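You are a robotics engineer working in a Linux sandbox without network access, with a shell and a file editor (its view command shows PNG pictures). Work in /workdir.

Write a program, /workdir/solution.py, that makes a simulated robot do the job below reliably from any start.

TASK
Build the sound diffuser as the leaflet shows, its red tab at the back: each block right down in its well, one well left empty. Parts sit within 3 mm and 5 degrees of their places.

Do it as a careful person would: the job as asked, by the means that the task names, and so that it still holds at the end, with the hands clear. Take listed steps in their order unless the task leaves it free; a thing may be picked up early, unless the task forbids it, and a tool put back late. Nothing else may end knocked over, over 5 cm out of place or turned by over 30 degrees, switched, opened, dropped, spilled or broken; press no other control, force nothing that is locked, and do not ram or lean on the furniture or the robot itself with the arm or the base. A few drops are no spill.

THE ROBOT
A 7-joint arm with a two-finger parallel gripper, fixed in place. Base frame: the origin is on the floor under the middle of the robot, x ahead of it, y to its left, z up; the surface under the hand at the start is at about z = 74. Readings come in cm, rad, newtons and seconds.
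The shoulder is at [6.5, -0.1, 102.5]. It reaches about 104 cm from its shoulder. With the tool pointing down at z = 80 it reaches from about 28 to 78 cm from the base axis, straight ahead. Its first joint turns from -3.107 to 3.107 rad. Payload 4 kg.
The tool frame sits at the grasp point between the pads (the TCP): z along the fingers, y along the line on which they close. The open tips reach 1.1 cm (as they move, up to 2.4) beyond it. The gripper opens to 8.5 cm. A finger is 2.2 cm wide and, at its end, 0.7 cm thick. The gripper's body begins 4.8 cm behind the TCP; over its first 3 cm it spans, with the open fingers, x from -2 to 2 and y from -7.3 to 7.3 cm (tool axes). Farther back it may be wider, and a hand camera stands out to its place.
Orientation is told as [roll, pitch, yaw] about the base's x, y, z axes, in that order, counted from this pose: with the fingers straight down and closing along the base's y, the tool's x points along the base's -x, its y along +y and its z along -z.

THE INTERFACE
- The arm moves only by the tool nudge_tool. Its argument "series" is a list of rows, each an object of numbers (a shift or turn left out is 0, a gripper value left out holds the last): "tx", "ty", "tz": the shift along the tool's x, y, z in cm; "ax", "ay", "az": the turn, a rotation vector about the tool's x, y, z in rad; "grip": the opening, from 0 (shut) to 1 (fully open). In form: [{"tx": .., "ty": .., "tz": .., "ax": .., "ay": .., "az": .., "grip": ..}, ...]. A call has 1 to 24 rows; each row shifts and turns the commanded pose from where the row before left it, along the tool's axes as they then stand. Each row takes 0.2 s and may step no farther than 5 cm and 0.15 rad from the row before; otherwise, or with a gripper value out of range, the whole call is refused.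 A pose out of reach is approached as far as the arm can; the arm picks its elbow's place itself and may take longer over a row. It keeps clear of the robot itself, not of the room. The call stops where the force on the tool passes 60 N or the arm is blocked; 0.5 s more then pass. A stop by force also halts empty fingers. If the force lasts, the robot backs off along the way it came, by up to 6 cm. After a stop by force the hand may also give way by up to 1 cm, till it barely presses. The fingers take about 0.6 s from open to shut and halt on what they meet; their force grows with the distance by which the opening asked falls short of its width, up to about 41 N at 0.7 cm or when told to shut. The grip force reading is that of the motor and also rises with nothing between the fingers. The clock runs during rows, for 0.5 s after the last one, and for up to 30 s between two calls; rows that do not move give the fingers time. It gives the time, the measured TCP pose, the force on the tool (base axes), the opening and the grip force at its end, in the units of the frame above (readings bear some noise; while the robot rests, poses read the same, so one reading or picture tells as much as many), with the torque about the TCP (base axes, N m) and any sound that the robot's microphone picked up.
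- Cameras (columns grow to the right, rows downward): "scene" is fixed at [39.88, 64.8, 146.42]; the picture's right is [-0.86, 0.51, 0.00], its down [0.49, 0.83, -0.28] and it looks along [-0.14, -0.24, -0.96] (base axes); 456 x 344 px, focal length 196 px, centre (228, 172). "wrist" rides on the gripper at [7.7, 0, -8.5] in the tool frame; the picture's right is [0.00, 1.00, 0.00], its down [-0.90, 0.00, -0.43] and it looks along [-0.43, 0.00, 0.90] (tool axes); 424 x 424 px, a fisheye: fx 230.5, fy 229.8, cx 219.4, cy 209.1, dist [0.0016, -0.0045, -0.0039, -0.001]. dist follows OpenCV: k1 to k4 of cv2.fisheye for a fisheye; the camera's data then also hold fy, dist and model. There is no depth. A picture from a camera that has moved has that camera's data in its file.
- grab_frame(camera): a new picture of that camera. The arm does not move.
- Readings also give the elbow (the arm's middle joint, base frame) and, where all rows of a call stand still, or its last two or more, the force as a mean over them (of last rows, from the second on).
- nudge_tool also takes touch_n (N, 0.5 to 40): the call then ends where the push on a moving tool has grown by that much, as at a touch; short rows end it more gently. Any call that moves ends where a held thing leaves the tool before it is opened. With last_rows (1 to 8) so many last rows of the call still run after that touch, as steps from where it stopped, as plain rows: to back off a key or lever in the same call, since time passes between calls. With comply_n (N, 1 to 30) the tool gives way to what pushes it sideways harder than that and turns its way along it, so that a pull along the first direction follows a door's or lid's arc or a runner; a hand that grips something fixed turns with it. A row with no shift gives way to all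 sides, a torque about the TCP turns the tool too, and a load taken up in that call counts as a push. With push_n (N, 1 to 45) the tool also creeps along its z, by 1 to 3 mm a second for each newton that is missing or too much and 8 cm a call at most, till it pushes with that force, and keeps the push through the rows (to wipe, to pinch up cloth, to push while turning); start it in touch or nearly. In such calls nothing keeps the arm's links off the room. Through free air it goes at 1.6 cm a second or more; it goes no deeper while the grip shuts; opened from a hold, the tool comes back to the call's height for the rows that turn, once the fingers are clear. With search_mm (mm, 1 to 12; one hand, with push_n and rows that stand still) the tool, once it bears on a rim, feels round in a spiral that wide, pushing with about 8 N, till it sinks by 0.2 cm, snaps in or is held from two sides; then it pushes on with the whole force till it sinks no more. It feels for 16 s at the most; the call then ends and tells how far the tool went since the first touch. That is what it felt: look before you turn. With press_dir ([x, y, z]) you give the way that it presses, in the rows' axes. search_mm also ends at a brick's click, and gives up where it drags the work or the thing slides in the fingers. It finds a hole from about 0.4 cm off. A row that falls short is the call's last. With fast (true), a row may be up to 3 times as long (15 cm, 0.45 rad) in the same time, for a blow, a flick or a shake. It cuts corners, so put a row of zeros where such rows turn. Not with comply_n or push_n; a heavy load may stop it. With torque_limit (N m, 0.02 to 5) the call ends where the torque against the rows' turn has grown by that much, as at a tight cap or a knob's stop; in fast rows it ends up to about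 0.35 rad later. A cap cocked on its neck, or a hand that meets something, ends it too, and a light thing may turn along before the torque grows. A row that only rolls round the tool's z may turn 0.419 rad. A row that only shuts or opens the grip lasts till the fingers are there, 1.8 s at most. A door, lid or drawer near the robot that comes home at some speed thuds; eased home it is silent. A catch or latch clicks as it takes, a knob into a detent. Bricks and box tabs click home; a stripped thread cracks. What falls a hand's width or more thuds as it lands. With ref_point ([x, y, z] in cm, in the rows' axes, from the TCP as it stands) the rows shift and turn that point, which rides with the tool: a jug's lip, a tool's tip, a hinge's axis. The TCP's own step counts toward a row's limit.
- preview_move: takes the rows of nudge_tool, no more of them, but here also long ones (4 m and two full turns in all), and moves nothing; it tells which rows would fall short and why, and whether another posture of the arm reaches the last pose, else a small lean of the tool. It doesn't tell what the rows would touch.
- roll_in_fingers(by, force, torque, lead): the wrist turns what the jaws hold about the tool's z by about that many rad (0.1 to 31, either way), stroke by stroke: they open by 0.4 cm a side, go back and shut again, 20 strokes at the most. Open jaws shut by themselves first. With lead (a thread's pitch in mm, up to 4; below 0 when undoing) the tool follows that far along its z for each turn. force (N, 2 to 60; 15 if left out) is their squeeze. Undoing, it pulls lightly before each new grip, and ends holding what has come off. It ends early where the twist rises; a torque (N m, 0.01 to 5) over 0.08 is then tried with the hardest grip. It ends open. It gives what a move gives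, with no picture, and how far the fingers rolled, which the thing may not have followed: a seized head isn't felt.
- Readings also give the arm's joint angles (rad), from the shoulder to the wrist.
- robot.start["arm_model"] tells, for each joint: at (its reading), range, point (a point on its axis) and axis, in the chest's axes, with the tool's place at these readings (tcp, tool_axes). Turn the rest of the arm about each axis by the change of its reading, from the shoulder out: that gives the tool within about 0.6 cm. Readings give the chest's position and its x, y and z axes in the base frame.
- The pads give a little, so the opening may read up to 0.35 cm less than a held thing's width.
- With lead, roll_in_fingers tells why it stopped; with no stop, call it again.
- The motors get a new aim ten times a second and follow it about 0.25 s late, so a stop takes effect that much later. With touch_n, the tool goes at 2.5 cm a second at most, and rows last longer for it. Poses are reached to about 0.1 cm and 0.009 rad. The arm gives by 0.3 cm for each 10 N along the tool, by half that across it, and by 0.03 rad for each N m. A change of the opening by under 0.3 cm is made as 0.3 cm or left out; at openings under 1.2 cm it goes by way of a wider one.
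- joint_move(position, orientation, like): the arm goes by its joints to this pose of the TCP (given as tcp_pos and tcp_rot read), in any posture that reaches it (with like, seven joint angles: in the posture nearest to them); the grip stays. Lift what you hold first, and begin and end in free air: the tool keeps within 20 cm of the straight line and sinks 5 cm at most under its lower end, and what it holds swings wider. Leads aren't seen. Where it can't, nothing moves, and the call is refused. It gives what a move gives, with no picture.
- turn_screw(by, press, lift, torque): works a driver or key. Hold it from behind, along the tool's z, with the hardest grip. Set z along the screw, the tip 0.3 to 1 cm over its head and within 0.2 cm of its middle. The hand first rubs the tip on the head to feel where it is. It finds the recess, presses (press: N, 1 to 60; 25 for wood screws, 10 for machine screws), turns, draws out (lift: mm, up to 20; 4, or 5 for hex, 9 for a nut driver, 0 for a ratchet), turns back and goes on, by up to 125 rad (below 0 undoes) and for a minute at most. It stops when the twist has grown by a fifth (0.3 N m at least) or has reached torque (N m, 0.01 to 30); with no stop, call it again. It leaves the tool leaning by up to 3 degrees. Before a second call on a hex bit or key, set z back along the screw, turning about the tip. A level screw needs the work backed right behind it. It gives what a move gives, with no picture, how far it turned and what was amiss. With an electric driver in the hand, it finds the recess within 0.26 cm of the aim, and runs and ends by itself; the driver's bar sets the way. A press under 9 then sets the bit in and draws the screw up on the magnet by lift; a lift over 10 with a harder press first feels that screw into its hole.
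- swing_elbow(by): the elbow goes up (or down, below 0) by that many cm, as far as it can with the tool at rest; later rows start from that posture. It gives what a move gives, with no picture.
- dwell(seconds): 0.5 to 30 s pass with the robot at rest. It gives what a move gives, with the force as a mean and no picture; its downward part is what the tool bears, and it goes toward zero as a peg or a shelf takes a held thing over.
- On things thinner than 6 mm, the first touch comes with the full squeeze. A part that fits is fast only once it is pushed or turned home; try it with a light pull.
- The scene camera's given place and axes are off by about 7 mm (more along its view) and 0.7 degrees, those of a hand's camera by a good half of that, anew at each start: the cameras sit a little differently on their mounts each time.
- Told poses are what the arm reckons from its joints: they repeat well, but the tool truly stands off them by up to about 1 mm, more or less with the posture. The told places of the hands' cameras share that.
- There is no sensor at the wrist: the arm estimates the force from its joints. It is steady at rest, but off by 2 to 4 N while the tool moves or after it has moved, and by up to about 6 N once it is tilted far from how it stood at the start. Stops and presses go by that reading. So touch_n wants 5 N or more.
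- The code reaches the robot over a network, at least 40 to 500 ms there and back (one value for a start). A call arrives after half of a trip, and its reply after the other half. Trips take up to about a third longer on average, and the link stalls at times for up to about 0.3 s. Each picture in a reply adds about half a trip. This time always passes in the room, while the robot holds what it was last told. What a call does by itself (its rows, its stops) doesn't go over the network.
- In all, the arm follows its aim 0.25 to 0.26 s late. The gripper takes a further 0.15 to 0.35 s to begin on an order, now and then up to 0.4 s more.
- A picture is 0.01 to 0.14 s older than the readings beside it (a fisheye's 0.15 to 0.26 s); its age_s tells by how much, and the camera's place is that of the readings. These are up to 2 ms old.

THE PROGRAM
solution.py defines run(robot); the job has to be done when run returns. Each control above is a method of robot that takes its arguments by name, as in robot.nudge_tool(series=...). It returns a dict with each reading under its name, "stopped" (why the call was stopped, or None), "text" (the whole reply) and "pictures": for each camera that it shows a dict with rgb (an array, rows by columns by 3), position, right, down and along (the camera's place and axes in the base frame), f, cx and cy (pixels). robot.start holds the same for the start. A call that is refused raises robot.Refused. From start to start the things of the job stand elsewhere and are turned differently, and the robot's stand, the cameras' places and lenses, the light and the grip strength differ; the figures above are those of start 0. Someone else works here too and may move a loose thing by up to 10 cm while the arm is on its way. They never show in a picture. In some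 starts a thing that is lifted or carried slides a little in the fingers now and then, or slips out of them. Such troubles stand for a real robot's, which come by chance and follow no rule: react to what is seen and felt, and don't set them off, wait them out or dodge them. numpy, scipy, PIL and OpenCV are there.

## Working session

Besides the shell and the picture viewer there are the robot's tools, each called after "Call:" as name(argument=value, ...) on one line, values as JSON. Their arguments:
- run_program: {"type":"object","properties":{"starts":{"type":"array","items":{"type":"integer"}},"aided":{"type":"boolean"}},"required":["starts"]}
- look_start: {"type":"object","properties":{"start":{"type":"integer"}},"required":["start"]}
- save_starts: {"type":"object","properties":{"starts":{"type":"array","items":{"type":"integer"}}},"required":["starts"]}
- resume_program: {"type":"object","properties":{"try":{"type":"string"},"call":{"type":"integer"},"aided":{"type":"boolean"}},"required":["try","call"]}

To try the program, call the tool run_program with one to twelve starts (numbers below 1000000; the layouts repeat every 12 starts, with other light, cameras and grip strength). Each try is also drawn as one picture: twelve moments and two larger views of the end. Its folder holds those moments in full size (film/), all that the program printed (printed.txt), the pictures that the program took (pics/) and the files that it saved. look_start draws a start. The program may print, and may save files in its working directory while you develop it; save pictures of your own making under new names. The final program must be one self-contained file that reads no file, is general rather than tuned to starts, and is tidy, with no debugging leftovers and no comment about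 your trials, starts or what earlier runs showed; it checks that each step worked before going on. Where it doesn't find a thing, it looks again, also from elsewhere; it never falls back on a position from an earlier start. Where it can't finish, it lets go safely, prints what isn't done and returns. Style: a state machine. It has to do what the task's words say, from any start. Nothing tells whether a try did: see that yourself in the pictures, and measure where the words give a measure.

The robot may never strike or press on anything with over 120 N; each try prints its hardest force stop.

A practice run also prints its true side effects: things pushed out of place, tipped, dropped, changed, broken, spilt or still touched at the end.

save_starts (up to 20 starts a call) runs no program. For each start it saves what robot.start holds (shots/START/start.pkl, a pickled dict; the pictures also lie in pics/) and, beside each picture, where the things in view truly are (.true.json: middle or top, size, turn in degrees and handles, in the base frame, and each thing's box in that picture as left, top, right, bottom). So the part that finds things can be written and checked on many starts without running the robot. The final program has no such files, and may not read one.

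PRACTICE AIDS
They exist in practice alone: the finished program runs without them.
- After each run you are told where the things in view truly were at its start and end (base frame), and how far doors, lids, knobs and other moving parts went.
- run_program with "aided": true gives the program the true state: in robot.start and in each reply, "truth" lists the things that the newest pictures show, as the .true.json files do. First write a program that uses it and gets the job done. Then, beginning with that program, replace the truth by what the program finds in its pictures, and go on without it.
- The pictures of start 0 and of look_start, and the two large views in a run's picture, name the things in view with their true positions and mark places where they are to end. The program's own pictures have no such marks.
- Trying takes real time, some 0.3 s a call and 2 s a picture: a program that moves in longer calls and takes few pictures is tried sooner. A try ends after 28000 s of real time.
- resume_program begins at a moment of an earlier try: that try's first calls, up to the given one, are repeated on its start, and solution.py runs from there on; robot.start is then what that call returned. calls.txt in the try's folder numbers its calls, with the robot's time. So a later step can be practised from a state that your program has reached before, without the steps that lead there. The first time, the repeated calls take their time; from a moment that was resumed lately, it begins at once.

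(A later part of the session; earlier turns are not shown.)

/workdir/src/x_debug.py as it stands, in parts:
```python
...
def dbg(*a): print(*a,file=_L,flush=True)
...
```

```bash
cd /workdir; ls; wc -l src/*.py; cat build.sh
```

```text
__pycache__
build.sh
calib.pkl
dev.py
ed.py
ev.py
exp1.py
exp2.py
exp3.py
mont.py
old
pics
runs
shots
solution.py
src
start0
summ.py
t1.py
t10.py
t11.py
t12.py
t13.py
t14.py
t15.py
t16.py
t17.py
t18.py
t19.py
t2.py
t20.py
t21.py
t22.py
t23.py
t24.py
t25.py
t26.py
t27.py
t28.py
t29.py
t3.py
t30.py
t31.py
t32.py
t33.py
t4.py
t5.py
t6.py
t7.py
t8.py
t9.py
t_frame.py
v
  190 src/a_base.py
  129 src/b_arm.py
   76 src/c_hand.py
   86 src/d_fit.py
  279 src/e_blocks.py
  117 src/e_hunt.py
   92 src/f_depth.py
   31 src/f_leaflet.py
  283 src/g_plan.py
  467 src/h_job.py
   88 src/x_debug.py
   26 src/x_survey.py
 1864 total
#!/bin/sh
cd /workdir; cat src/[a-w]_*.py > solution.py; [ "$1" = dbg ] && cat src/x_debug.py >> solution.py; python3 -m py_compile solution.py
```

```bash
cd /workdir; cat src/h_job.py
```

```text
# ---------------------------------------------------------------- the job
SURVEY_HEIGHT = TABLE + 33                  # of the TCP, over everything on the bench
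SEATED = 0.55                               # a block that bears this near its well's floor isn't on the rim
MOST_DRAGS = 6
LIMITS = {"choose": 70, "take_stock": 20, "carry": 70, "align": 200, "check": 4}    # how often a state may come up


class Stuck(Exception):
    """The job can't go on; the text says why."""


class Job:
    """The state machine: each state is a method that returns the next one."""

    def __init__(self, robot):
        self.robot, self.arm = robot, Arm(robot)
        self.error = np.zeros(6)            # the wrist camera's error on its mount
        self.frame = self.room = self.planner = None
        self.views = []                     # the newest pictures of the whole bench
        self.goals = []                     # the blocks as the leaflet has them seated
        self.blocks = []                    # the blocks that are known, less the held one
        self.guesses = []                   # blocks that may have fallen, to be looked at closely
        self.lost_at = {}                   # for each kind, where one that is missing was last known
        self.calm = False                   # whether the last stock-taking found everything as it was
        self.failed = []                    # the grips that didn't work
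        self.plan = None
        self.taken = self.held = None       # the block in the tool's axes: as it was taken, and as it is now
        self.seat = self.over = None        # the tool's poses with the held block set down, and above that
        self.tries = self.detours = 0       # the held block's tries at its goal, and its changes of goal
        self.drags = 0

    # ---- looking
    def look(self):
        view = View(self.robot.grab_frame(camera="wrist")["pictures"]["wrist"])
        self.arm.pose = view.told @ self.arm.mount.inverse()
        view.pose = view.told.nudged(self.error)
        mask_hand(view, self.arm.mount.nudged(self.error), self.arm.width)
        if self.frame:
            view.frame, view.table = self.frame, table_colour(view, self.frame)
        return view

    def camera_over(self, x, y, z, lean=0.38):
        """The tool's pose that puts the wrist camera at this place in the frame's axes."""
        axes = tool_axes(self.frame.heading, lean)
        return self.arm.within_reach(Pose(self.frame.out([x, y, z]) - axes @ self.arm.mount.p, axes))

    def look_from(self, pose):
        if self.planner:
            self.fly(self.arm.within_reach(self.planner.cleared(pose, self.blocks)))
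        else:
            self.arm.go(self.arm.within_reach(pose))
        return self.look()

    def survey(self):
        self.arm.rise(SURVEY_HEIGHT)
        self.arm.grip(FULL_OPEN)
        self.arm.raise_elbow()
        side = np.sign(self.frame.into(self.arm.pose.p)[1]) or 1
        poses = [self.camera_over(x, side * way * y, 44) for x, way in ((-10, 1), (1, -1)) for y in (22, 11, 0, -11, -22)]
        self.views = []
        for pose in poses:
            self.arm.go(pose)
            self.views.append(self.look())

    def look_round(self, place):
        x, y, z = self.frame.into(place)
        return [self.look_from(self.camera_over(x + dx, y + dy, z + 23))
                for dx, dy in ((-9, -8), (-9, 8), (-2, 0), (4, 8), (4, -8))]

    def lookouts(self):
        """Pictures that may show the frame: the scene as it is, then both cameras' with the hand here and there."""
        yield View(self.robot.start["pictures"]["scene"])
        first = self.arm.bearing(self.arm.pose.p)
        for bearing in first + np.array([-0.6, -1.2, -1.8, 0.0, 0.6]):
            place = np.r_[self.arm.shoulder[:2], SURVEY_HEIGHT + 10] + 48 * unit(bearing)
            self.arm.go(Pose(place, tool_axes(bearing, 0.4)))
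            yield View(self.robot.grab_frame(camera="scene")["pictures"]["scene"])
            yield self.look()

    def aim(self):
        """Measures the held block's slide and its well's place, and so the tool's seat; False if it sits askew."""
        view, tool = self.look(), self.arm.pose
        ways = -UP, tool.R[:, 2], -tool.R @ self.plan.grip.R[2]     # down, along the fingers, and down as it was taken
        found = find_held(view, tool, self.taken.at(tool @ self.taken.pose), ways, np.arange(0.0, 2.6, 0.04))
        self.held = found.at(tool.inverse() @ found.pose)
        askew = found.score < 0.18 and found.shown >= 25
        frame, _, count = fit_frame([view], self.frame, self.error, (4, 2), [found, *self.blocks], roam=0.1)
        if not (self.plan.goal.well and count > 8 and frame.near(self.frame, 0.35, 0.03)):
            frame = self.frame
        self.seat = frame @ self.frame.inverse() @ self.plan.goal.pose @ self.held.pose.inverse()
        return not askew

    def leads(self, kind):
        """Guesses at a missing block from the pictures of the whole bench, and the places worth a close look."""
        views, known, table = self.views, self.blocks, self.room.table
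        last = [self.lost_at[kind]] if kind in self.lost_at else []
        spots = [*colour_spots(views, kind, known, self.room, 6), *last]
        guesses = [search_pose(views, kind, spot, known, table) for spot in spots]
        guesses += [refit(views, block, known, table) for block in self.guesses + self.open_goals() if block.kind == kind]
        guesses.sort(key=lambda guess: -merit(views, guess, known, self.room))
        spots, places = [guess.pose.p for guess in guesses], []
        for spot in spots[:1] + last + spots[1:]:
            if all(np.linalg.norm(spot - place) > 5 for place in places):
                places.append(spot)
        return guesses, places[:5]

    def look_for(self, kind, place, guesses):
        """The block of this kind that close pictures show near the place, or None."""
        views, known, table = self.look_round(place), self.blocks, self.room.table
        spots = [spot for spot in colour_spots(views, kind, known, self.room) if np.linalg.norm(spot - place) < 9]
        found = [refit(views, guess, known, table) for guess in guesses if np.linalg.norm(guess.pose.p - place) < 9]
        found += [search_pose(views, kind, spot, known, table) for spot in [place, *spots]]
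        merits = [merit(views, block, known, self.room) for block in found]
        return found[np.argmax(merits)] if max(merits) > 0.5 else None

    # ---- what is known
    def others(self, block):
        return [other for other in self.blocks if other is not block]

    def open_goals(self):
        filled = {block.well for block in self.blocks}
        return [goal for goal in self.goals if goal.well not in filled]

    def missing(self):
        return list((Counter(goal.kind for goal in self.goals) - Counter(block.kind for block in self.blocks)).elements())

    def enter(self, block):
        """Notes a block, as seated if it is down in a well that is meant for it."""
        for goal in self.open_goals():
            if goal.kind == block.kind and block.upright and np.linalg.norm(goal.pose.p - block.pose.p) < 0.5:
                block = goal
        self.blocks.append(block)

    def has_moved(self, view, block):
        """Whether the picture clearly shows that the block isn't where it was."""
        if scored([view], block, self.others(block)).shown < 20 or block.score > 0.55:
            return False
        found = fit_block([view], block, self.others(block), (4, 2))
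        return found.score < 0.4 or np.linalg.norm(found.pose.p - block.pose.p) > 0.7

    def still_seated(self, block):
        """Whether the pictures of the whole bench show a seated block as it should be, as far as they show it."""
        return scored(self.views, block, self.others(block)).score > 0.45 or block.shown < 60

    def is_stray(self, block):
        """Whether an unseated block is on the frame or leans on something."""
        return not block.well and not block.flat_on(self.room.table)

    def holding(self):
        return self.held is not None and abs(self.arm.width - self.plan.width) < 0.3

    def above_seat(self):
        return self.arm.pose.p[2] - self.seat.p[2]

    # ---- moving
    def fly(self, goal):
        legs = self.planner.flight(self.arm.pose, goal, self.blocks)
        return self.arm.follow([pose for leg in legs for pose in paced(leg, 4.0)] + [goal])

    def let_go(self):
        """Lowers what is held till it bears on something, opens the fingers and draws them back."""
        if self.holding():
            self.arm.sink(self.held.at(self.arm.pose @ self.held.pose).bottom - self.room.table + 1.0, 0.3)
            self.arm.grip(self.plan.width + LET_GO)
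        self.held = None
        self.arm.rise(SURVEY_HEIGHT)

    # ---- planning
    def bench_goals(self, block, least_move=0.0, lying=False):
        """Free places on the bench for the block, with their extra costs."""
        others, goals = self.others(block), []
        for cost, spot in self.room.spots(block, others, least_move):
            for heading in self.arm.bearing(spot) + np.arange(4 if lying else 2) * np.pi / 4:
                goal = block.at(Pose(spot, turn(UP * heading) @ (LYING if lying else np.eye(3))))
                if self.room.gaps(skin(goal.resting(self.room.table + 1.5).corners, 1.0), others).min() > 0.8:
                    goals.append((2.0 + cost, goal.resting(self.room.table)))
        return goals

    def lying_goals(self, block):
        """Places to lay the block where there is room to stand it up afterwards."""
        upright, others = self.bench_goals(block), self.others(block)
        return list(islice(((extra, goal) for extra, goal in self.bench_goals(block, 3.0, lying=True)
                            if any(self.planner.plans([(goal, upright)], others, effort=20))), 4))

    def options(self, kind):
        """Runs of plans, the most pressing first: strays onto the open bench, then this kind's blocks into their wells."""
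        def plans(blocks, goals):
            return self.planner.plans([(block, goals(block)) for block in blocks], self.blocks)

        def near(group, reach):
            return [other for other in self.blocks
                    if other not in group and any(block.distance(other.pose.p) < reach for block in group)]

        wells = [(0.0, goal) for goal in self.open_goals() if goal.kind == kind]
        strays = [block for block in self.blocks if self.is_stray(block)]
        due = [block for block in self.blocks if block.kind == kind and not block.well and block not in strays]
        for group, homes in ((strays, []), (due, wells)):
            fallen = [block for block in group if not block.upright]
            yield plans([block for block in group if block.upright], lambda block: homes)
            yield plans(group, lambda block: homes + self.bench_goals(block, 4.0 * block.upright))
            yield plans(fallen, self.lying_goals)
            for block in fallen:
                if self.drags < MOST_DRAGS and self.room.to_frame(block.pose.p) > 0:
                    yield self.planner.drags(block, self.others(block))
            yield plans([other for other in near(group, 9) if not other.well], lambda other: self.bench_goals(other, 9.0))
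            if group is strays:
                yield plans([other for other in near(group, 4.5) if other.well], lambda other: self.bench_goals(other, 9.0))

    def feasible(self, plans):
        """The first plan whose grip hasn't failed before and whose whole course the arm can make."""
        refused = []
        for plan in takewhile(lambda _: len(refused) < 30, plans):
            if any(plan.grip.near(grip, 0.6, 0.2) for grip in self.failed):
                continue
            if any(pose.near(other, 3.0, 0.05) for pose in (plan.grip, plan.there) for other in refused):
                continue
            hover = self.planner.hover(plan.grip, self.blocks)
            across = self.planner.flight(self.arm.pose, hover, self.blocks)[1]
            coming = [*across[::4], across[-1], hover, plan.grip]
            lifted, over = (self.arm.within_reach(pose.shifted(UP * 8), 0.4) for pose in (plan.grip, plan.there))
            if self.arm.can_follow([*coming, *self.arm.line(lifted, over, 8), plan.there]):
                return plan
            refused.append(plan.there if self.arm.can_follow(coming) else plan.grip)
        return None

    # ---- states: getting ready
    def find_frame(self):
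        self.arm.rise(SURVEY_HEIGHT)
        for view in self.lookouts():
            self.frame, match = spot_frame(view)
            if match > 0.5 and np.linalg.norm(self.frame.p - self.arm.shoulder) < 90:
                view = self.look_from(self.camera_over(1, 0, 44))
                self.frame, match = spot_frame(view)
                if match > 0.55:
                    self.frame, _, count = fit_frame([view], self.frame, self.error, (6, 3))
                    if count > 30:
                        return self.calibrate
            self.frame = None
        raise Stuck("the frame wasn't found")

    def calibrate(self):
        """Measures the frame and the wrist camera's mount together, then the blocks and what else is on the bench."""
        self.survey()
        self.frame, self.error, _ = fit_frame(self.views, self.frame, self.error, (5, 3), give=0.5)
        self.arm.go(self.arm.within_reach(Pose(self.frame.out([-4, 0, 30]), tool_axes(self.frame.heading, 0.25))))
        close = [self.look_from(Pose(self.frame.out([x, 0, z]), tool_axes(self.frame.heading + swivel, lean)))
                 for swivel, lean, x, z in ((0, 0.6, -1, 16), (0, 0.0, -1, 16), (1.4, 0.1, -2, 17), (0, 0.3, -1, 14),
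                                            (-1.4, 0.1, -2, 17))]
        self.arm.rise(SURVEY_HEIGHT)
        self.frame, self.error, count = fit_frame(self.views + close, self.frame, self.error, (8, 3, 2), give=0.5)
        if count < 25:
            raise Stuck("the frame couldn't be measured")
        self.blocks = [block for block in spot_blocks(self.views, self.frame) if block.upright]
        self.room = Room(self.frame, relief(self.views, self.frame, self.blocks), bench_outline(self.views, self.frame))
        self.planner = Planner(self.arm, self.room)
        return self.read_leaflet

    def read_leaflet(self):
        closer = (self.look_from(self.camera_over(x, y, z, 0.55))
                  for x, z in ((8, 36), (0, 40)) for y in (0, -14, 14, -7, 7))
        readings = []
        for view in chain(self.views, closer):
            design = read_design(view, self.frame)
            if design and design in readings:
                self.goals = [Block(kind, self.frame @ flat_pose((1.5 - row) * PITCH, (1.5 - col) * PITCH,
                                                                 FLOOR + HEIGHTS[kind] / 2, 0), (row, col))
                              for (row, col), kind in design.items()]
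                return self.take_stock if self.missing() else self.choose
            readings.append(design)
        raise Stuck("the leaflet couldn't be read")

    # ---- states: finding the blocks again
    def take_stock(self):
        self.survey()
        before, seated = self.blocks, [block for block in self.blocks if block.well]
        again = [refit(self.views, block, self.others(block), self.room.table) for block in before if not block.well]
        self.blocks = seated + best_apart(self.views, again, seated)
        self.guesses = again
        if self.missing():
            for block in spot_blocks(self.views, self.frame, self.blocks):
                block = refit(self.views, block, self.blocks, self.room.table)
                (self.blocks if block.upright and block.kind in self.missing() else self.guesses).append(block)
        if not self.missing():
            self.blocks = [block for block in self.blocks if not block.well or self.still_seated(block)]
        gone = [old for old in before if not any(np.linalg.norm(old.pose.p - new.pose.p) < 0.5 for new in self.blocks)]
        self.lost_at.update({block.kind: block.pose.p for block in gone})
        self.calm = not gone and len(before) == len(self.blocks)
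        return self.hunt if self.missing() else self.choose

    def hunt(self):
        """Looks closely, at one likely place after another, for each block that is missing."""
        for kind in self.missing():
            guesses, places = self.leads(kind)
            for place in places:
                block = self.look_for(kind, place, guesses)
                if block:
                    self.enter(block)
                    break
        self.arm.rise(SURVEY_HEIGHT)
        return self.choose

    # ---- states: one block's way
    def choose(self):
        loose = {block.kind for block in self.blocks if not block.well}
        for kind in HEIGHTS:
            if kind in loose and any(goal.kind == kind for goal in self.open_goals()):
                for plans in self.options(kind):
                    self.plan = self.feasible(plans)
                    if self.plan:
                        return self.approach
        return self.check

    def approach(self):
        plan, calm, self.calm = self.plan, self.calm, False
        self.arm.grip(plan.opening)
        if not self.fly(self.planner.hover(plan.grip, self.blocks)):
            return self.give_up_grip
        view = self.look()
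        found = refit([view], plan.block, self.others(plan.block), self.room.table, (6, 3, 2))
        if found.score < 0.45 and found.shown >= 15 or np.linalg.norm(found.pose.p - plan.block.pose.p) > 1.0:
            return self.give_up_grip if calm else self.take_stock
        if not calm and any(self.has_moved(view, block) for block in self.others(plan.block)):
            return self.take_stock
        if found.score >= 0.45:
            alike = found.pose.near(plan.block.pose, 0.4, 0.2)
            self.plan = plan._replace(grip=found.pose @ plan.block.pose.inverse() @ plan.grip)
            plan.block.pose = found.pose
            if not alike:
                return self.choose
        return self.grasp if plan.width else self.drag

    def drag(self):
        """Draws a block that can't be gripped where it lies; where it ends is looked at afresh."""
        plan = self.plan
        self.drags += 1
        if self.arm.go(plan.grip.shifted(UP * 1.5), 1.0, touch_n=10) and not self.arm.sink(2.5, 0.2):
            self.arm.wipe((plan.goal.pose.p - plan.block.pose.p) * [1, 1, 0])
        return self.give_up_grip

    def grasp(self):
        plan = self.plan
        if self.arm.go(way_in(plan.grip), 1.0, touch_n=10):
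            self.arm.go(plan.grip, 0.4, touch_n=10)
        if self.arm.pose.near(plan.grip, 0.45, 0.06):
            self.arm.grip(0.0)
            self.held = plan.block.at(self.arm.pose.inverse() @ plan.block.pose).clamped()
            if self.holding():
                view, tool = self.look(), self.arm.pose
                found = find_held(view, tool, self.held.at(tool @ self.held.pose), [np.cross(tool.R[:, 1], UP)],
                                  np.arange(-0.4, 0.41, 0.02))
                self.taken = self.held = found.at(tool.inverse() @ found.pose)
                self.seat = plan.goal.pose @ self.held.pose.inverse()
                self.blocks.remove(plan.block)
                self.tries = self.detours = 0
                return self.carry
            self.held = None
            self.arm.grip(plan.opening)
        if self.arm.pose.p[2] < way_in(plan.grip).p[2]:
            self.arm.go(way_in(plan.grip), 0.6)
        return self.give_up_grip

    def give_up_grip(self):
        self.failed.append(self.plan.grip)
        return self.take_stock

    def carry(self):
        legs = self.planner.haul(self.arm.pose, self.seat, self.held, self.plan.width, self.blocks)
        arrived = self.arm.follow([pose for leg in legs for pose in paced(leg, 2.0)])
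        self.over = self.arm.pose
        return self.align if arrived else self.put_aside

    def align(self):
        if not self.holding():
            return self.lose
        if not self.aim() and self.plan.goal.well:
            return self.put_aside
        rim = RIM - FLOOR if self.plan.goal.well else 0.0
        height = max(self.above_seat(), rim + 0.8)
        if not self.arm.go(self.seat.shifted(UP * height), 1.0):
            return self.put_aside
        if height > rim + CLEAR + 1.5:
            return self.align if self.arm.sink(height - rim - CLEAR, 0.3) else self.seat_block
        self.arm.sink(self.above_seat() + 1.0, 0.2)
        return self.seat_block

    def seat_block(self):
        """With the block bearing on something: sees that it is right down, or has it tried again."""
        well = self.plan.goal.well
        if self.holding() and well and self.above_seat() > 0.3:
            self.arm.sink(2.0, 0.1, 12)
            self.aim()
            if self.holding() and self.above_seat() > 0.35:
                self.arm.feel_in()
                self.aim()
        if not self.holding():
            return self.lose
        if self.above_seat() < (SEATED if well else 1.5):
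            return self.release
        self.tries += 1
        self.arm.rise(self.over.p[2])
        return self.align if self.tries < 3 else self.put_aside

    def release(self):
        goal = self.plan.goal
        self.arm.grip(self.plan.width + LET_GO)
        self.blocks.append(goal)
        self.held = None
        self.arm.go(self.arm.pose.shifted(UP * 3.5), 1.0)
        view = self.look_from(self.camera_over(-9, 0, 38))
        self.arm.raise_elbow()
        return self.take_stock if self.detours or any(self.has_moved(view, block) for block in self.blocks) else self.choose

    def put_aside(self):
        """Sets a block that can't go where it should on a free spot, to be taken afresh."""
        if not self.holding():
            return self.lose
        self.detours += 1
        block = self.held.at(self.arm.pose @ self.held.pose)
        plan = self.plan._replace(cost=0.0, block=block, grip=self.arm.pose)
        goals = self.bench_goals(block) + self.bench_goals(block, lying=True)
        plan = min(self.planner.places(plan, goals, self.blocks), key=COST, default=None)
        if plan is None or self.detours > 2:
            return self.lose
        self.plan, self.seat, self.tries = plan, plan.there, 0
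        return self.carry

    def lose(self):
        """The block has left the hand, or has to: it is looked for below where it was."""
        place = self.arm.pose.out(self.held.pose.p)
        self.lost_at[self.held.kind] = np.r_[place[:2], self.room.table + 3.5]
        self.let_go()
        return self.take_stock

    # ---- states: the end
    def check(self):
        """Looks the whole over; anything amiss goes back into the work."""
        self.failed = []
        if not self.open_goals():
            self.survey()
            if all(map(self.still_seated, self.blocks)):
                return None
        return self.take_stock

    def wind_up(self):
        """Leaves the hand empty and clear, and tells what is left undone."""
        self.let_go()
        if not self.goals:
            print("Not done: no block is placed.")
        for goal in self.open_goals():
            row, col = goal.well
            print(f"Not done: the {goal.kind} block of row {row + 1} from the tab, well {col + 1} from the left.")


def run(robot):
    job = Job(robot)
    state, visits = job.find_frame, Counter()
    try:
        while state:
            visits[state.__name__] += 1
            if visits[state.__name__] > LIMITS.get(state.__name__, 200):
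                raise Stuck("repeated attempts didn't finish the job")
            state = state()
    except (Stuck, robot.Refused, ValueError, cv2.error) as trouble:
        print("Stopped:", trouble)
    job.wind_up()
```

```bash
cd /workdir; cat src/b_arm.py; cat src/x_debug.py; cat ev.py
```

```text
# ---------------------------------------------------------------- the arm
FULL_OPEN = 8.5


def heading_and_lean(R):
    heading = np.arctan2(R[0, 1], -R[1, 1])
    return heading, np.arctan2(R[:, 2] @ unit(heading), -R[2, 2])


def paced(poses, step):
    """Poses for rows of at most this step along the line through the given ones, eased at both ends."""
    moves = np.array([a.step_to(b) for a, b in zip(poses, poses[1:])])
    sizes = np.maximum(np.linalg.norm(moves[:, :3], axis=1) / step, np.linalg.norm(moves[:, 3:], axis=1) / 0.12)
    marks = np.r_[0, np.cumsum(sizes + 1e-9)]
    rows = np.arange(int(marks[-1]) + 2)
    weights = np.where((rows == 0) | (rows == rows[-1]), 0.5, 1.0)
    places = np.interp(np.cumsum(weights) / weights.sum() * marks[-1], marks, np.arange(len(poses)))
    return [poses[k].nudged(moves[k] * (at - k)) for at, k in zip(places, np.minimum(places, len(moves) - 1).astype(int))]


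class Arm:
    """Moves the tool by poses and keeps the newest readings."""

    def __init__(self, robot):
        self.robot = robot
        self.take(robot.start)
        model = robot.start["arm_model"]
        joints = np.array(model["point"]) + robot.start["chest position"]
        self.shoulder = np.array([*joints[0, :2], joints[1, 2]])
        self.upper, self.fore = np.linalg.norm(joints[3] - joints[1]), np.linalg.norm(joints[5] - joints[3])
        self.hand_length = np.linalg.norm(joints[5] - self.pose.p)
        exact = Pose(self.pose.p, Rotation.from_matrix(np.array(model["tool_axes"]).T).as_matrix())
        self.mount = exact.inverse() @ View(robot.start["pictures"]["wrist"]).told

    def take(self, reply):
        self.reply = reply
        self.pose = Pose(reply["tcp_pos"], Rotation.from_euler("xyz", reply["tcp_rot"]).as_matrix() * [-1, 1, -1])
        self.width = reply["gripper_width"]

    def bearing(self, point):
        return np.arctan2(point[1] - self.shoulder[1], point[0] - self.shoulder[0])

    def swivel(self, pose):
        """How far the camera's side is turned from pointing away from the shoulder."""
        return wrap(heading_and_lean(pose.R)[0] - self.bearing(pose.p))

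    def wrist(self, pose):
        """From the shoulder to the wrist at this pose."""
        return pose.p - self.hand_length * pose.R[:, 2] - self.shoulder

    def slack(self, pose):
        """How much farther the arm could stretch at this pose."""
        return self.upper + self.fore - np.linalg.norm(self.wrist(pose))

    def wrist_bend(self, pose):
        """The angle between the forearm and the fingers at this pose, with the elbow up."""
        wrist = self.wrist(pose)
        far = np.linalg.norm(wrist)
        corner = np.arccos(np.clip((far ** 2 + self.fore ** 2 - self.upper ** 2) / (2 * far * self.fore), -1, 1))
        slope = np.arcsin(wrist[2] / far) - corner
        forearm = unit(np.arctan2(wrist[1], wrist[0])) * np.cos(slope) + UP * np.sin(slope)
        return np.arccos(np.clip(forearm @ pose.R[:, 2], -1, 1))

    def within_reach(self, pose, slack=1.5):
        """The pose, drawn level toward the shoulder as far as the reach asks."""
        for _ in range(60):
            if self.slack(pose) >= slack:
                break
            pose = pose.shifted(-0.5 * unit(self.bearing(pose.p)))
        return pose

    def line(self, start, goal, count=20):
        """Poses along a straight line; the wrist turns the way that its joint allows."""
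        ends = []
        for pose in (start, goal):
            heading, lean = heading_and_lean(pose.R)
            rest = turn_between(tool_axes(heading, lean), pose.R)
            ends.append(np.r_[pose.p, self.bearing(pose.p) + self.swivel(pose), lean, rest])
        return [Pose(s[:3], tool_axes(s[3], s[4]) @ turn(s[5:])) for s in np.linspace(*ends, count)]

    def rows(self, poses):
        steps = [a.step_to(b) for a, b in zip([self.pose, *poses], poses)]
        return [dict(zip(("tx", "ty", "tz", "ax", "ay", "az"), map(float, step))) for step in steps]

    def can_follow(self, poses):
        try:
            return "fall short" not in self.robot.preview_move(series=self.rows(poses))["text"]
        except self.robot.Refused:
            return False

    def follow(self, poses, **options):
        """Runs through the poses, one to a row; False if the robot stopped or fell short on the way."""
        for first in range(0, len(poses), 24):
            part = poses[first:first + 24]
            self.take(self.robot.nudge_tool(series=self.rows(part), **options))
            if self.reply["stopped"] or not self.pose.near(part[-1], 0.9, 0.028):
                return False
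        return True

    def go(self, goal, step=4.0, **options):
        return self.follow(paced(self.line(self.pose, goal), step) + [goal], **options)

    def rise(self, height):
        if self.pose.p[2] < height - 0.5:
            self.go(self.within_reach(self.pose.at_height(height), 0.4), 3.0)

    def sink(self, depth, step, touch=8):
        """Goes straight down by this much; False if it met something first."""
        drops = np.linspace(0, depth, int(abs(depth) / step) + 2)[1:]
        return self.follow([self.pose.shifted(-UP * drop) for drop in drops], touch_n=touch)

    def feel_in(self):
        """Presses down lightly and feels round for the way in; if it finds none, it eases off."""
        self.take(self.robot.nudge_tool(series=[{}] * 3, push_n=12, search_mm=8, press_dir=(-self.pose.R[2]).tolist()))
        if not self.reply["stopped"]:
            self.take(self.robot.nudge_tool(series=[{}] * 6, comply_n=4))

    def wipe(self, shift):
        """Moves along the level by this shift while pressing down lightly."""
        poses = paced([self.pose, self.pose.shifted(shift)], 0.4)
        self.follow(poses, push_n=8, press_dir=(-self.pose.R[2]).tolist())

    def grip(self, width):
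        self.take(self.robot.nudge_tool(series=[{"grip": float(min(1.0, width / FULL_OPEN))}, {}, {}]))

    def raise_elbow(self):
        self.take(self.robot.swing_elbow(by=15))


import pickle, time as _t, traceback
_L=open('dbg.txt','w'); _PICS=[]; _J=[None]
_FORCE_DRAG=0; _DROP={}   # carry number -> rows before the fingers open (practice only)
np.set_printoptions(suppress=True,precision=2,linewidth=200)
def dbg(*a): print(*a,file=_L,flush=True)
def _bl(b): return None if b is None else (b.kind,b.pose.p,b.pose.R,b.well)
class _Spy:
    def __init__(s,r): s._r=r; s.start=r.start; s.Refused=r.Refused; s.n=0; s.truth=None; s.t0=_t.time()
    def __getattr__(s,name):
        f=getattr(s._r,name)
        def call(**k):
            s.n+=1
            if s.n>2500 or _t.time()-s.t0>4000: raise RuntimeError('cap')
            o=f(**k); j=_J[0]
            if name=='grab_frame':
                s.truth=o.get('truth')
                _PICS.append(dict(call=s.n,pic=o['pictures'][k['camera']],truth=s.truth,width=j.arm.width,state=j._state,held=_bl(j.held),
                    blocks=[_bl(b) for b in j.blocks],frame=None if j.frame is None else (j.frame.p,j.frame.R),error=j.error,goal=_bl(j.plan and j.plan.goal)))
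            elif name=='preview_move':
                if 'short' in o['text']: dbg(f"    #{s.n} preview",o['text'][:170])
            elif 'tcp_pos' in o and (j._state not in('calibrate','take_stock','hunt','check','find_frame','read_leaflet') or o['stopped']):
                extra=[l[:140] for l in o['text'].split('\n') if l.split(':')[0] not in ('time_s','tcp_pos','tcp_rot','contact_force','ft_torque','gripper_width','gripper_force','joint angles','elbow','chest position','chest axes',"joints allow a turn about the tool's z of",'mean force') and not l.startswith('stopped')]
                dbg(f"    #{s.n} {name[:5]} n={len(k.get('series',[]))} t={o['time_s']} p={o['tcp_pos']} F={o['contact_force']} w={o['gripper_width']}",str(o['stopped'] or '').replace('the force on the tool changed by as much as was asked','TOUCH').split(';')[0][:90],*extra)
            return o
        return call
def _near_truth(p):
    T=[t for t in _J[0].robot.truth or [] if t['name']=='diffuser block']
    if not T: return ''
    t=min(T,key=lambda t:np.linalg.norm(np.array(t['centre'])-p))
    return f"truth-est {np.array(t['centre'])-p} tilt {t['tilt']}"
def _tilt(b): return round(float(np.degrees(np.arccos(min(1,abs(b.pose.R[2,2]))))),1)
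def _d(b): return f"{b.kind} {_J[0].frame.into(b.pose.p)} tilt {_tilt(b)} s {b.score:.2f}/{b.shown}"
_rf=refit
def refit(views,block,*a,**k):
    o=_rf(views,block,*a,**k)
    if len(views)==1: dbg(f"   refit#{_J[0].robot.n} {_d(o)} moved {o.pose.p-block.pose.p}",_near_truth(o.pose.p))
    return o
_fh=find_held
def find_held(view,tool,block,*a):
    o=_fh(view,tool,block,*a); dbg(f"   held#{_J[0].robot.n} s {o.score:.2f}/{o.shown} moved {(o.pose.p-block.pose.p)@tool.R}",_near_truth(o.pose.p)); return o
_ff=fit_frame
def fit_frame(view,frame,*a,**k):
    o=_ff(view,frame,*a,**k); dbg(f"   frame {o[0].p-frame.p} {np.degrees(o[0].heading-frame.heading):.2f} n={o[2]:.0f}"); return o
_me=merit
def merit(views,block,known,room):
    o=_me(views,block,known,room); dbg(f"     merit[{len(views)}] {o:.2f} {_d(block)} col {colour_share(views,block,known):.2f}",_near_truth(block.pose.p)) if o>.3 else 0; return o
_hm=Job.has_moved
def _h(s,view,b):
    o=_hm(s,view,b)
    if o: dbg('   ALARM',_d(b),b.well,_near_truth(b.pose.p))
    return o
Job.has_moved=_h
_op=Job.options
def _o(s,kind):
    if s.drags<_FORCE_DRAG:
        for b in s.blocks:
            if not b.upright and s.room.to_frame(b.pose.p)>0: yield s.planner.drags(b,s.others(b))
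    yield from _op(s,kind)
Job.options=_o
_init=Job.__init__
def _i(s,r): _init(s,r); _J[0]=s; s._state=''; s._carries=0
Job.__init__=_i
def _wrap(name):
    f=getattr(Job,name)
    def g(s):
        s._state=name; dbg(f"{name} #{s.robot.n} cpu {_t.process_time():.0f} real {_t.time()-s.robot.t0:.0f}")
        if name=='carry':
            s._carries+=1
            if s._carries in _DROP:
                legs=s.planner.haul(s.arm.pose,s.seat,s.held,s.plan.width,s.blocks); P=[p for leg in legs for p in paced(leg,2.0)]
                k=max(3,int(len(P)*_DROP[s._carries])); s.arm.follow(P[:k]); a=np.random.default_rng(s._carries+int(s.arm.pose.p[0]*100)).normal(0,.25,3)
                s.arm.go(s.arm.pose.shifted(UP*1.5).nudged(np.r_[0,0,0,a])); s.arm.grip(6.0); dbg('   TEST DROP'); return s.put_aside
        o=f(s)
        if name=='choose' and o.__name__=='approach': p=s.plan; dbg('   plan %.1f'%p.cost,_d(p.block),'->',p.goal.well or _d(p.goal),'leans',np.degrees([heading_and_lean(q.R)[1] for q in(p.grip,p.there)]).round(),'swivel',np.round([s.arm.swivel(q) for q in(p.grip,p.there)],1),'open %.1f'%p.opening); p.width or dbg('   DRAGGING')
        if name=='calibrate': dbg('   ',(s.error*100).round(1),s.frame.p); pickle.dump((s.room.heights,s.room.inland),open('room.pkl','wb'))
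        if name in('calibrate','take_stock','hunt','check'): dbg('   ',' '.join(f"{b.kind[0]}{'*' if b.well else '' if b.upright else '~'}{b.score:.2f}" for b in s.blocks),'missing',s.missing(),'calm',s.calm)
        if name=='seat_block': dbg('    above seat',s.arm.pose.p-s.seat.p)
        return o
    g.__name__=name
    setattr(Job,name,g)
for _n in 'find_frame calibrate read_leaflet take_stock hunt choose approach drag grasp give_up_grip carry align seat_block release put_aside lose check wind_up'.split(): _wrap(_n)
_run=run
def run(robot):
    try: _run(_Spy(robot))
    except Exception: dbg(traceback.format_exc()); raise
    finally: pickle.dump(dict(start=robot.start,pics=_PICS),open('log.pkl','wb'))
import sys,re
L=open(f'/workdir/runs/{sys.argv[1]}/dbg.txt').read().split('\n'); lo,hi=(map(int,sys.argv[2:4]) if len(sys.argv)>2 else (0,9999))
n=0;prev=0;best=None;out=[]
for l in L:
    m=re.match(r'\s*(\w*) ?#(\d+)',l)
    if m: n=int(m[2])
    if not lo<=n<=hi: continue
    if 'preview' in l: prev+=1; continue
    if 'merit' in l:
        if 'merit[5]' in l and (best is None or l.split()[1]>best.split()[1]): best=l
        continue
    if 'missing' in l:
        if best: out.append('  '+best.strip().replace('truth-est','te')); best=None
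        out.append(f"  #{n} "+l[l.index('missing'):]); continue
    if l.startswith('   plan'):
        if float(l.split()[1])>5.5 or prev or 'tilt 0.0' not in l[:60]: out.append(f"#{n} "+re.sub(r' s \S+|open.*','',l.strip())+(f' prev{prev}' if prev else ''))
        prev=0; continue
    if re.match(r'give_up|check|wind|Trace',l) or 'ALARM' in l or 'left the tool' in l or 'DROP' in l or 'DRAG' in l: out.append(l.strip()[:110] if 'left the' not in l else f'#{n} SLIP')
print(re.sub(r' +',' ','\n'.join(out)))
```

```bash
cd /workdir; grep -n "" runs/017_start23/dbg.txt | awk -F'#' '{print}' | sed -n '1,5p'; python3 ev.py 017_start23 262 300 | cut -c1-220
```

```text
1:find_frame #0 cpu 0 real 0
2:   frame [-0.1  -0.13  0.  ] 2.87 n=71
3:calibrate #3 cpu 2 real 8
4:   frame [0.13 0.39 0.24] 0.13 n=72
5:   frame [-0.13 -0.55 -0.21] -0.02 n=71
ALARM teal [6.51 6.51 5. ] tilt 0.0 s 0.23/38 (0, 0) truth-est [ 0.39 -0.32 0.17] tilt 7
 #290 missing ['teal'] calm False
```

```bash
cd /workdir; show(){ python3 - "$@" <<'E'
import sys,re
L=open(f'/workdir/runs/{sys.argv[1]}/dbg.txt').read().split('\n'); lo,hi=map(int,sys.argv[2:4]); n=0
for l in L:
    m=re.search(r'#(\d+)',l)
    if m: n=int(m[1])
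    if lo<=n<=hi and 'merit' not in l: print(re.sub(r' +',' ',l)[:230])
E
}; show 017_start23 266 290; echo ------; show 017_start13 530 565
```

```text
approach #266 cpu 31 real 559
 #267 nudge n=3 t=525.3 p=[45.51, 40.53, 101.27] F=[-0.6, -0.2, -0.1] w=6.01 
 #268 nudge n=15 t=529.1 p=[58.07, 29.32, 89.02] F=[0.9, -0.6, -1.0] w=6.01 
 refit#269 teal [-11.95 -17.06 4.1 ] tilt 0.0 s 0.90/47 moved [-0. 0.02 0. ] truth-est [-0.01 0.01 -0.03] tilt 0
grasp #269 cpu 31 real 563
 #270 nudge n=6 t=532.0 p=[57.95, 29.26, 85.13] F=[-0.2, 0.0, -0.6] w=6.01 
 #271 nudge n=11 t=535.0 p=[58.04, 29.29, 81.72] F=[1.0, -0.1, -2.0] w=6.01 
 #272 nudge n=3 t=537.0 p=[58.06, 29.3, 81.75] F=[1.3, -0.2, -1.8] w=3.82 
 held#273 s 0.76/29 moved [-0.04 0. -0.01] truth-est [-0. -0.02 -0.08] tilt 0
carry #273 cpu 31 real 569
 #274 nudge n=21 t=542.6 p=[54.56, 58.7, 90.27] F=[0.1, -0.8, -0.1] w=3.82 
align #274 cpu 31 real 575
 held#275 s 0.69/29 moved [-0. 0. 0.04] truth-est [-0.03 0.01 -0.04] tilt 0
 frame [-0.08 -0.08 0. ] -0.02 n=3
 #276 nudge n=3 t=544.4 p=[54.6, 58.72, 90.28] F=[-0.1, -1.1, 0.5] w=3.82 
 #277 nudge n=15 t=548.1 p=[54.54, 58.77, 85.77] F=[-0.6, -0.1, -1.1] w=3.82 
align #277 cpu 31 real 582
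 held#278 s 0.71/29 moved [0. 0. 0.] truth-est [-0.04 0.06 -0.07] tilt 0
 frame [-0.06 -0.06 0. ] -0.03 n=3
 #279 nudge n=3 t=549.9 p=[54.52, 58.68, 85.82] F=[-0.7, 0.5, -0.7] w=3.82 
 #280 nudge n=21 t=553.5 p=[54.5, 58.71, 83.83] F=[0.1, -0.3, -0.7] w=3.82 stopped in row 15: TOUCH
seat_block #280 cpu 31 real 589
 #281 nudge n=21 t=556.6 p=[54.5, 58.7, 83.75] F=[0.0, -0.2, -1.7] w=3.82 stopped in row 12: TOUCH
 held#282 s 0.69/29 moved [0. 0. 0.] truth-est [ 0.02 0.01 -0.1 ] tilt 0
 frame [-0.05 -0.05 0. ] -0.04 n=3
 #283 nudge n=3 t=575.2 p=[54.89, 58.6, 82.7] F=[-9.7, 2.9, 5.2] w=3.82 the tool went since the first touch: [0.37, -0.15, 0.04]
 #284 nudge n=6 t=577.2 p=[54.89, 58.6, 82.7] F=[-9.9, 2.7, 5.0] w=3.82 
 held#285 s 0.60/21 moved [-0. -0. 0.12] truth-est [-0.02 -0.08 0.1 ] tilt 2
 frame [ 0.05 0.05 -0. ] 0.08 n=3
 above seat [ 0.36 -0.11 -0.03]
release #285 cpu 32 real 633
 #286 nudge n=3 t=579.7 p=[54.87, 58.61, 82.71] F=[-0.4, -1.4, -1.6] w=4.9 
 #287 nudge n=6 t=581.7 p=[55.7, 57.82, 85.53] F=[0.2, 0.6, -1.1] w=4.9 
 #288 nudge n=13 t=585.1 p=[45.51, 40.65, 101.34] F=[-0.9, -0.6, -0.3] w=4.9 
 #290 swing n=0 t=586.6 p=[45.51, 40.65, 101.32] F=[-0.8, -0.7, -0.3] w=4.9 out of reach, approached as far as the arm can: row 1
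 ALARM teal [6.51 6.51 5. ] tilt 0.0 s 0.23/38 (0, 0) truth-est [ 0.39 -0.32 0.17] tilt 7
take_stock #290 cpu 32 real 642
 c*0.68 c*0.76 c*0.74 c*0.67 o*0.71 o*0.67 o*0.76 t*0.63 t*0.59 t*0.65 b0.81 b0.80 b0.77 b0.76 missing ['teal'] calm False
------
choose #532 cpu 103 real 933
 plan 11.4 teal [-15.05 12.62 1.9 ] tilt 90.0 s 0.87/236 -> (0, 0) leans [ 60. -30.] swivel [ 0.9 -1.7] open 6.0
approach #533 cpu 107 real 941
 #534 nudge n=3 t=892.5 p=[26.75, 35.31, 106.96] F=[0.6, 1.4, 2.6] w=6.04 
 #535 nudge n=18 t=898.2 p=[22.87, 36.76, 88.76] F=[-2.7, 0.2, 5.1] w=6.04 
 refit#536 teal [-15.03 12.55 1.9 ] tilt 90.0 s 0.85/47 moved [ 0.07 -0.03 0. ] truth-est [-0.03 0.02 -0.11] tilt 90
grasp #536 cpu 107 real 945
 #537 nudge n=10 t=902.6 p=[22.91, 36.62, 80.91] F=[-3.5, 1.3, 5.5] w=6.04 
 #538 nudge n=11 t=905.6 p=[22.99, 36.67, 77.46] F=[-2.5, 0.1, 4.5] w=6.04 
 #539 nudge n=3 t=907.9 p=[23.0, 36.66, 77.47] F=[-2.1, -0.1, 4.8] w=3.8 
 held#540 s 0.65/29 moved [-0.01 0. -0.02] truth-est [-0.05 0.02 -0.17] tilt 90
carry #540 cpu 107 real 953
 #541 nudge n=24 t=913.8 p=[34.86, 47.31, 91.96] F=[-0.9, 1.9, 0.7] w=3.8 
 #542 nudge n=7 t=915.8 p=[41.54, 50.83, 91.55] F=[-2.3, 1.3, 2.0] w=3.8 
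align #542 cpu 107 real 961
 held#543 s 0.61/29 moved [-0.17 0. 0.1 ] truth-est [-0. 0.04 -0.13] tilt 2
 frame [ 0. -0.02 -0. ] 0.02 n=6
 #544 nudge n=3 t=917.2 p=[41.67, 50.74, 91.55] F=[-1.9, 1.1, 2.6] w=3.8 
 #545 nudge n=16 t=921.0 p=[41.72, 50.71, 86.9] F=[-0.7, 2.1, 3.1] w=3.8 
align #545 cpu 107 real 966
 held#546 s 0.52/29 moved [-0. -0. 0.08] truth-est [-0.2 0.15 -0.01] tilt 2
 frame [ 0.04 0.06 -0. ] 0.08 n=13
 #547 nudge n=3 t=922.4 p=[41.59, 50.79, 86.86] F=[-0.8, 1.6, 2.6] w=3.8 
 #548 nudge n=21 t=925.7 p=[41.59, 50.79, 85.05] F=[-1.6, 0.0, 3.9] w=3.8 stopped in row 13: TOUCH
seat_block #548 cpu 107 real 971
 #549 nudge n=21 t=928.5 p=[41.65, 50.71, 84.97] F=[-0.6, -0.9, 4.4] w=3.8 stopped in row 11: TOUCH
 held#550 s 0.39/29 moved [0.04 0. 0.07] truth-est [-0.21 0.26 0.01] tilt 3
 frame [-0.01 0.01 0. ] 0.11 n=5
 #551 nudge n=3 t=946.0 p=[41.68, 51.03, 84.55] F=[-2.4, -9.8, 12.2] w=3.8 the tool went since the first touch: [0.07, 0.28, -0.43]
 #552 nudge n=6 t=947.8 p=[41.67, 51.05, 84.55] F=[-2.6, -9.5, 12.2] w=3.8 
 held#553 s 0.16/25 moved [-1.45 0. 0.84] truth-est [ 0.64 -0.69 0.3 ] tilt 12
 frame [ 0.06 0.16 -0. ] -0.37 n=11
 #554 nudge n=5 t=949.6 p=[41.53, 51.41, 91.1] F=[-2.7, 1.0, 1.2] w=3.8 
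 above seat [-1.32 1.63 7.36]
align #554 cpu 107 real 1010
 held#555 s 0.31/37 moved [ 0.79 -0. 1.35] truth-est [-0.54 0.51 1.8 ] tilt 12
 frame [ 0.07 0.14 -0. ] -0.16 n=14
 #556 nudge n=3 t=951.0 p=[41.62, 50.92, 91.07] F=[-2.0, 2.3, 1.7] w=3.8 
 #557 nudge n=9 t=953.5 p=[41.64, 50.88, 88.35] F=[-1.0, 1.3, 2.5] w=3.8 
align #557 cpu 108 real 1015
 held#558 s 0.45/31 moved [0.08 0. 0.14] truth-est [-0.57 0.49 0.42] tilt 12
 frame [ 0.05 0.12 -0. ] -0.29 n=12
 #559 nudge n=3 t=954.9 p=[41.56, 51.02, 88.47] F=[-1.4, 1.1, 2.7] w=3.8 
 #560 nudge n=24 t=960.2 p=[41.6, 50.9, 84.51] F=[-1.9, 0.1, 4.3] w=3.8 stopped in row 24: TOUCH
seat_block #560 cpu 108 real 1023
 #561 nudge n=21 t=962.9 p=[41.61, 50.93, 84.5] F=[-1.4, -1.8, 3.8] w=3.8 stopped in row 10: TOUCH
 held#562 s 0.21/24 moved [0. 0. 0.] truth-est [-0.54 0.52 0.3 ] tilt 12
 frame [ 0.04 0.18 -0. ] -0.19 n=10
 #563 nudge n=3 t=980.3 p=[41.51, 51.09, 84.42] F=[-0.8, -7.0, 11.5] w=3.8 the tool went since the first touch: [-0.05, 0.12, -0.11]
 #564 nudge n=6 t=982.1 p=[41.5, 51.11, 84.42] F=[-1.0, -6.7, 11.6] w=3.8 
 held#565 s 0.29/24 moved [0. 0. 0.] truth-est [-0.48 0.44 0.39] tilt 10
 frame [ 0.05 0.12 -0. ] -0.27 n=10
```

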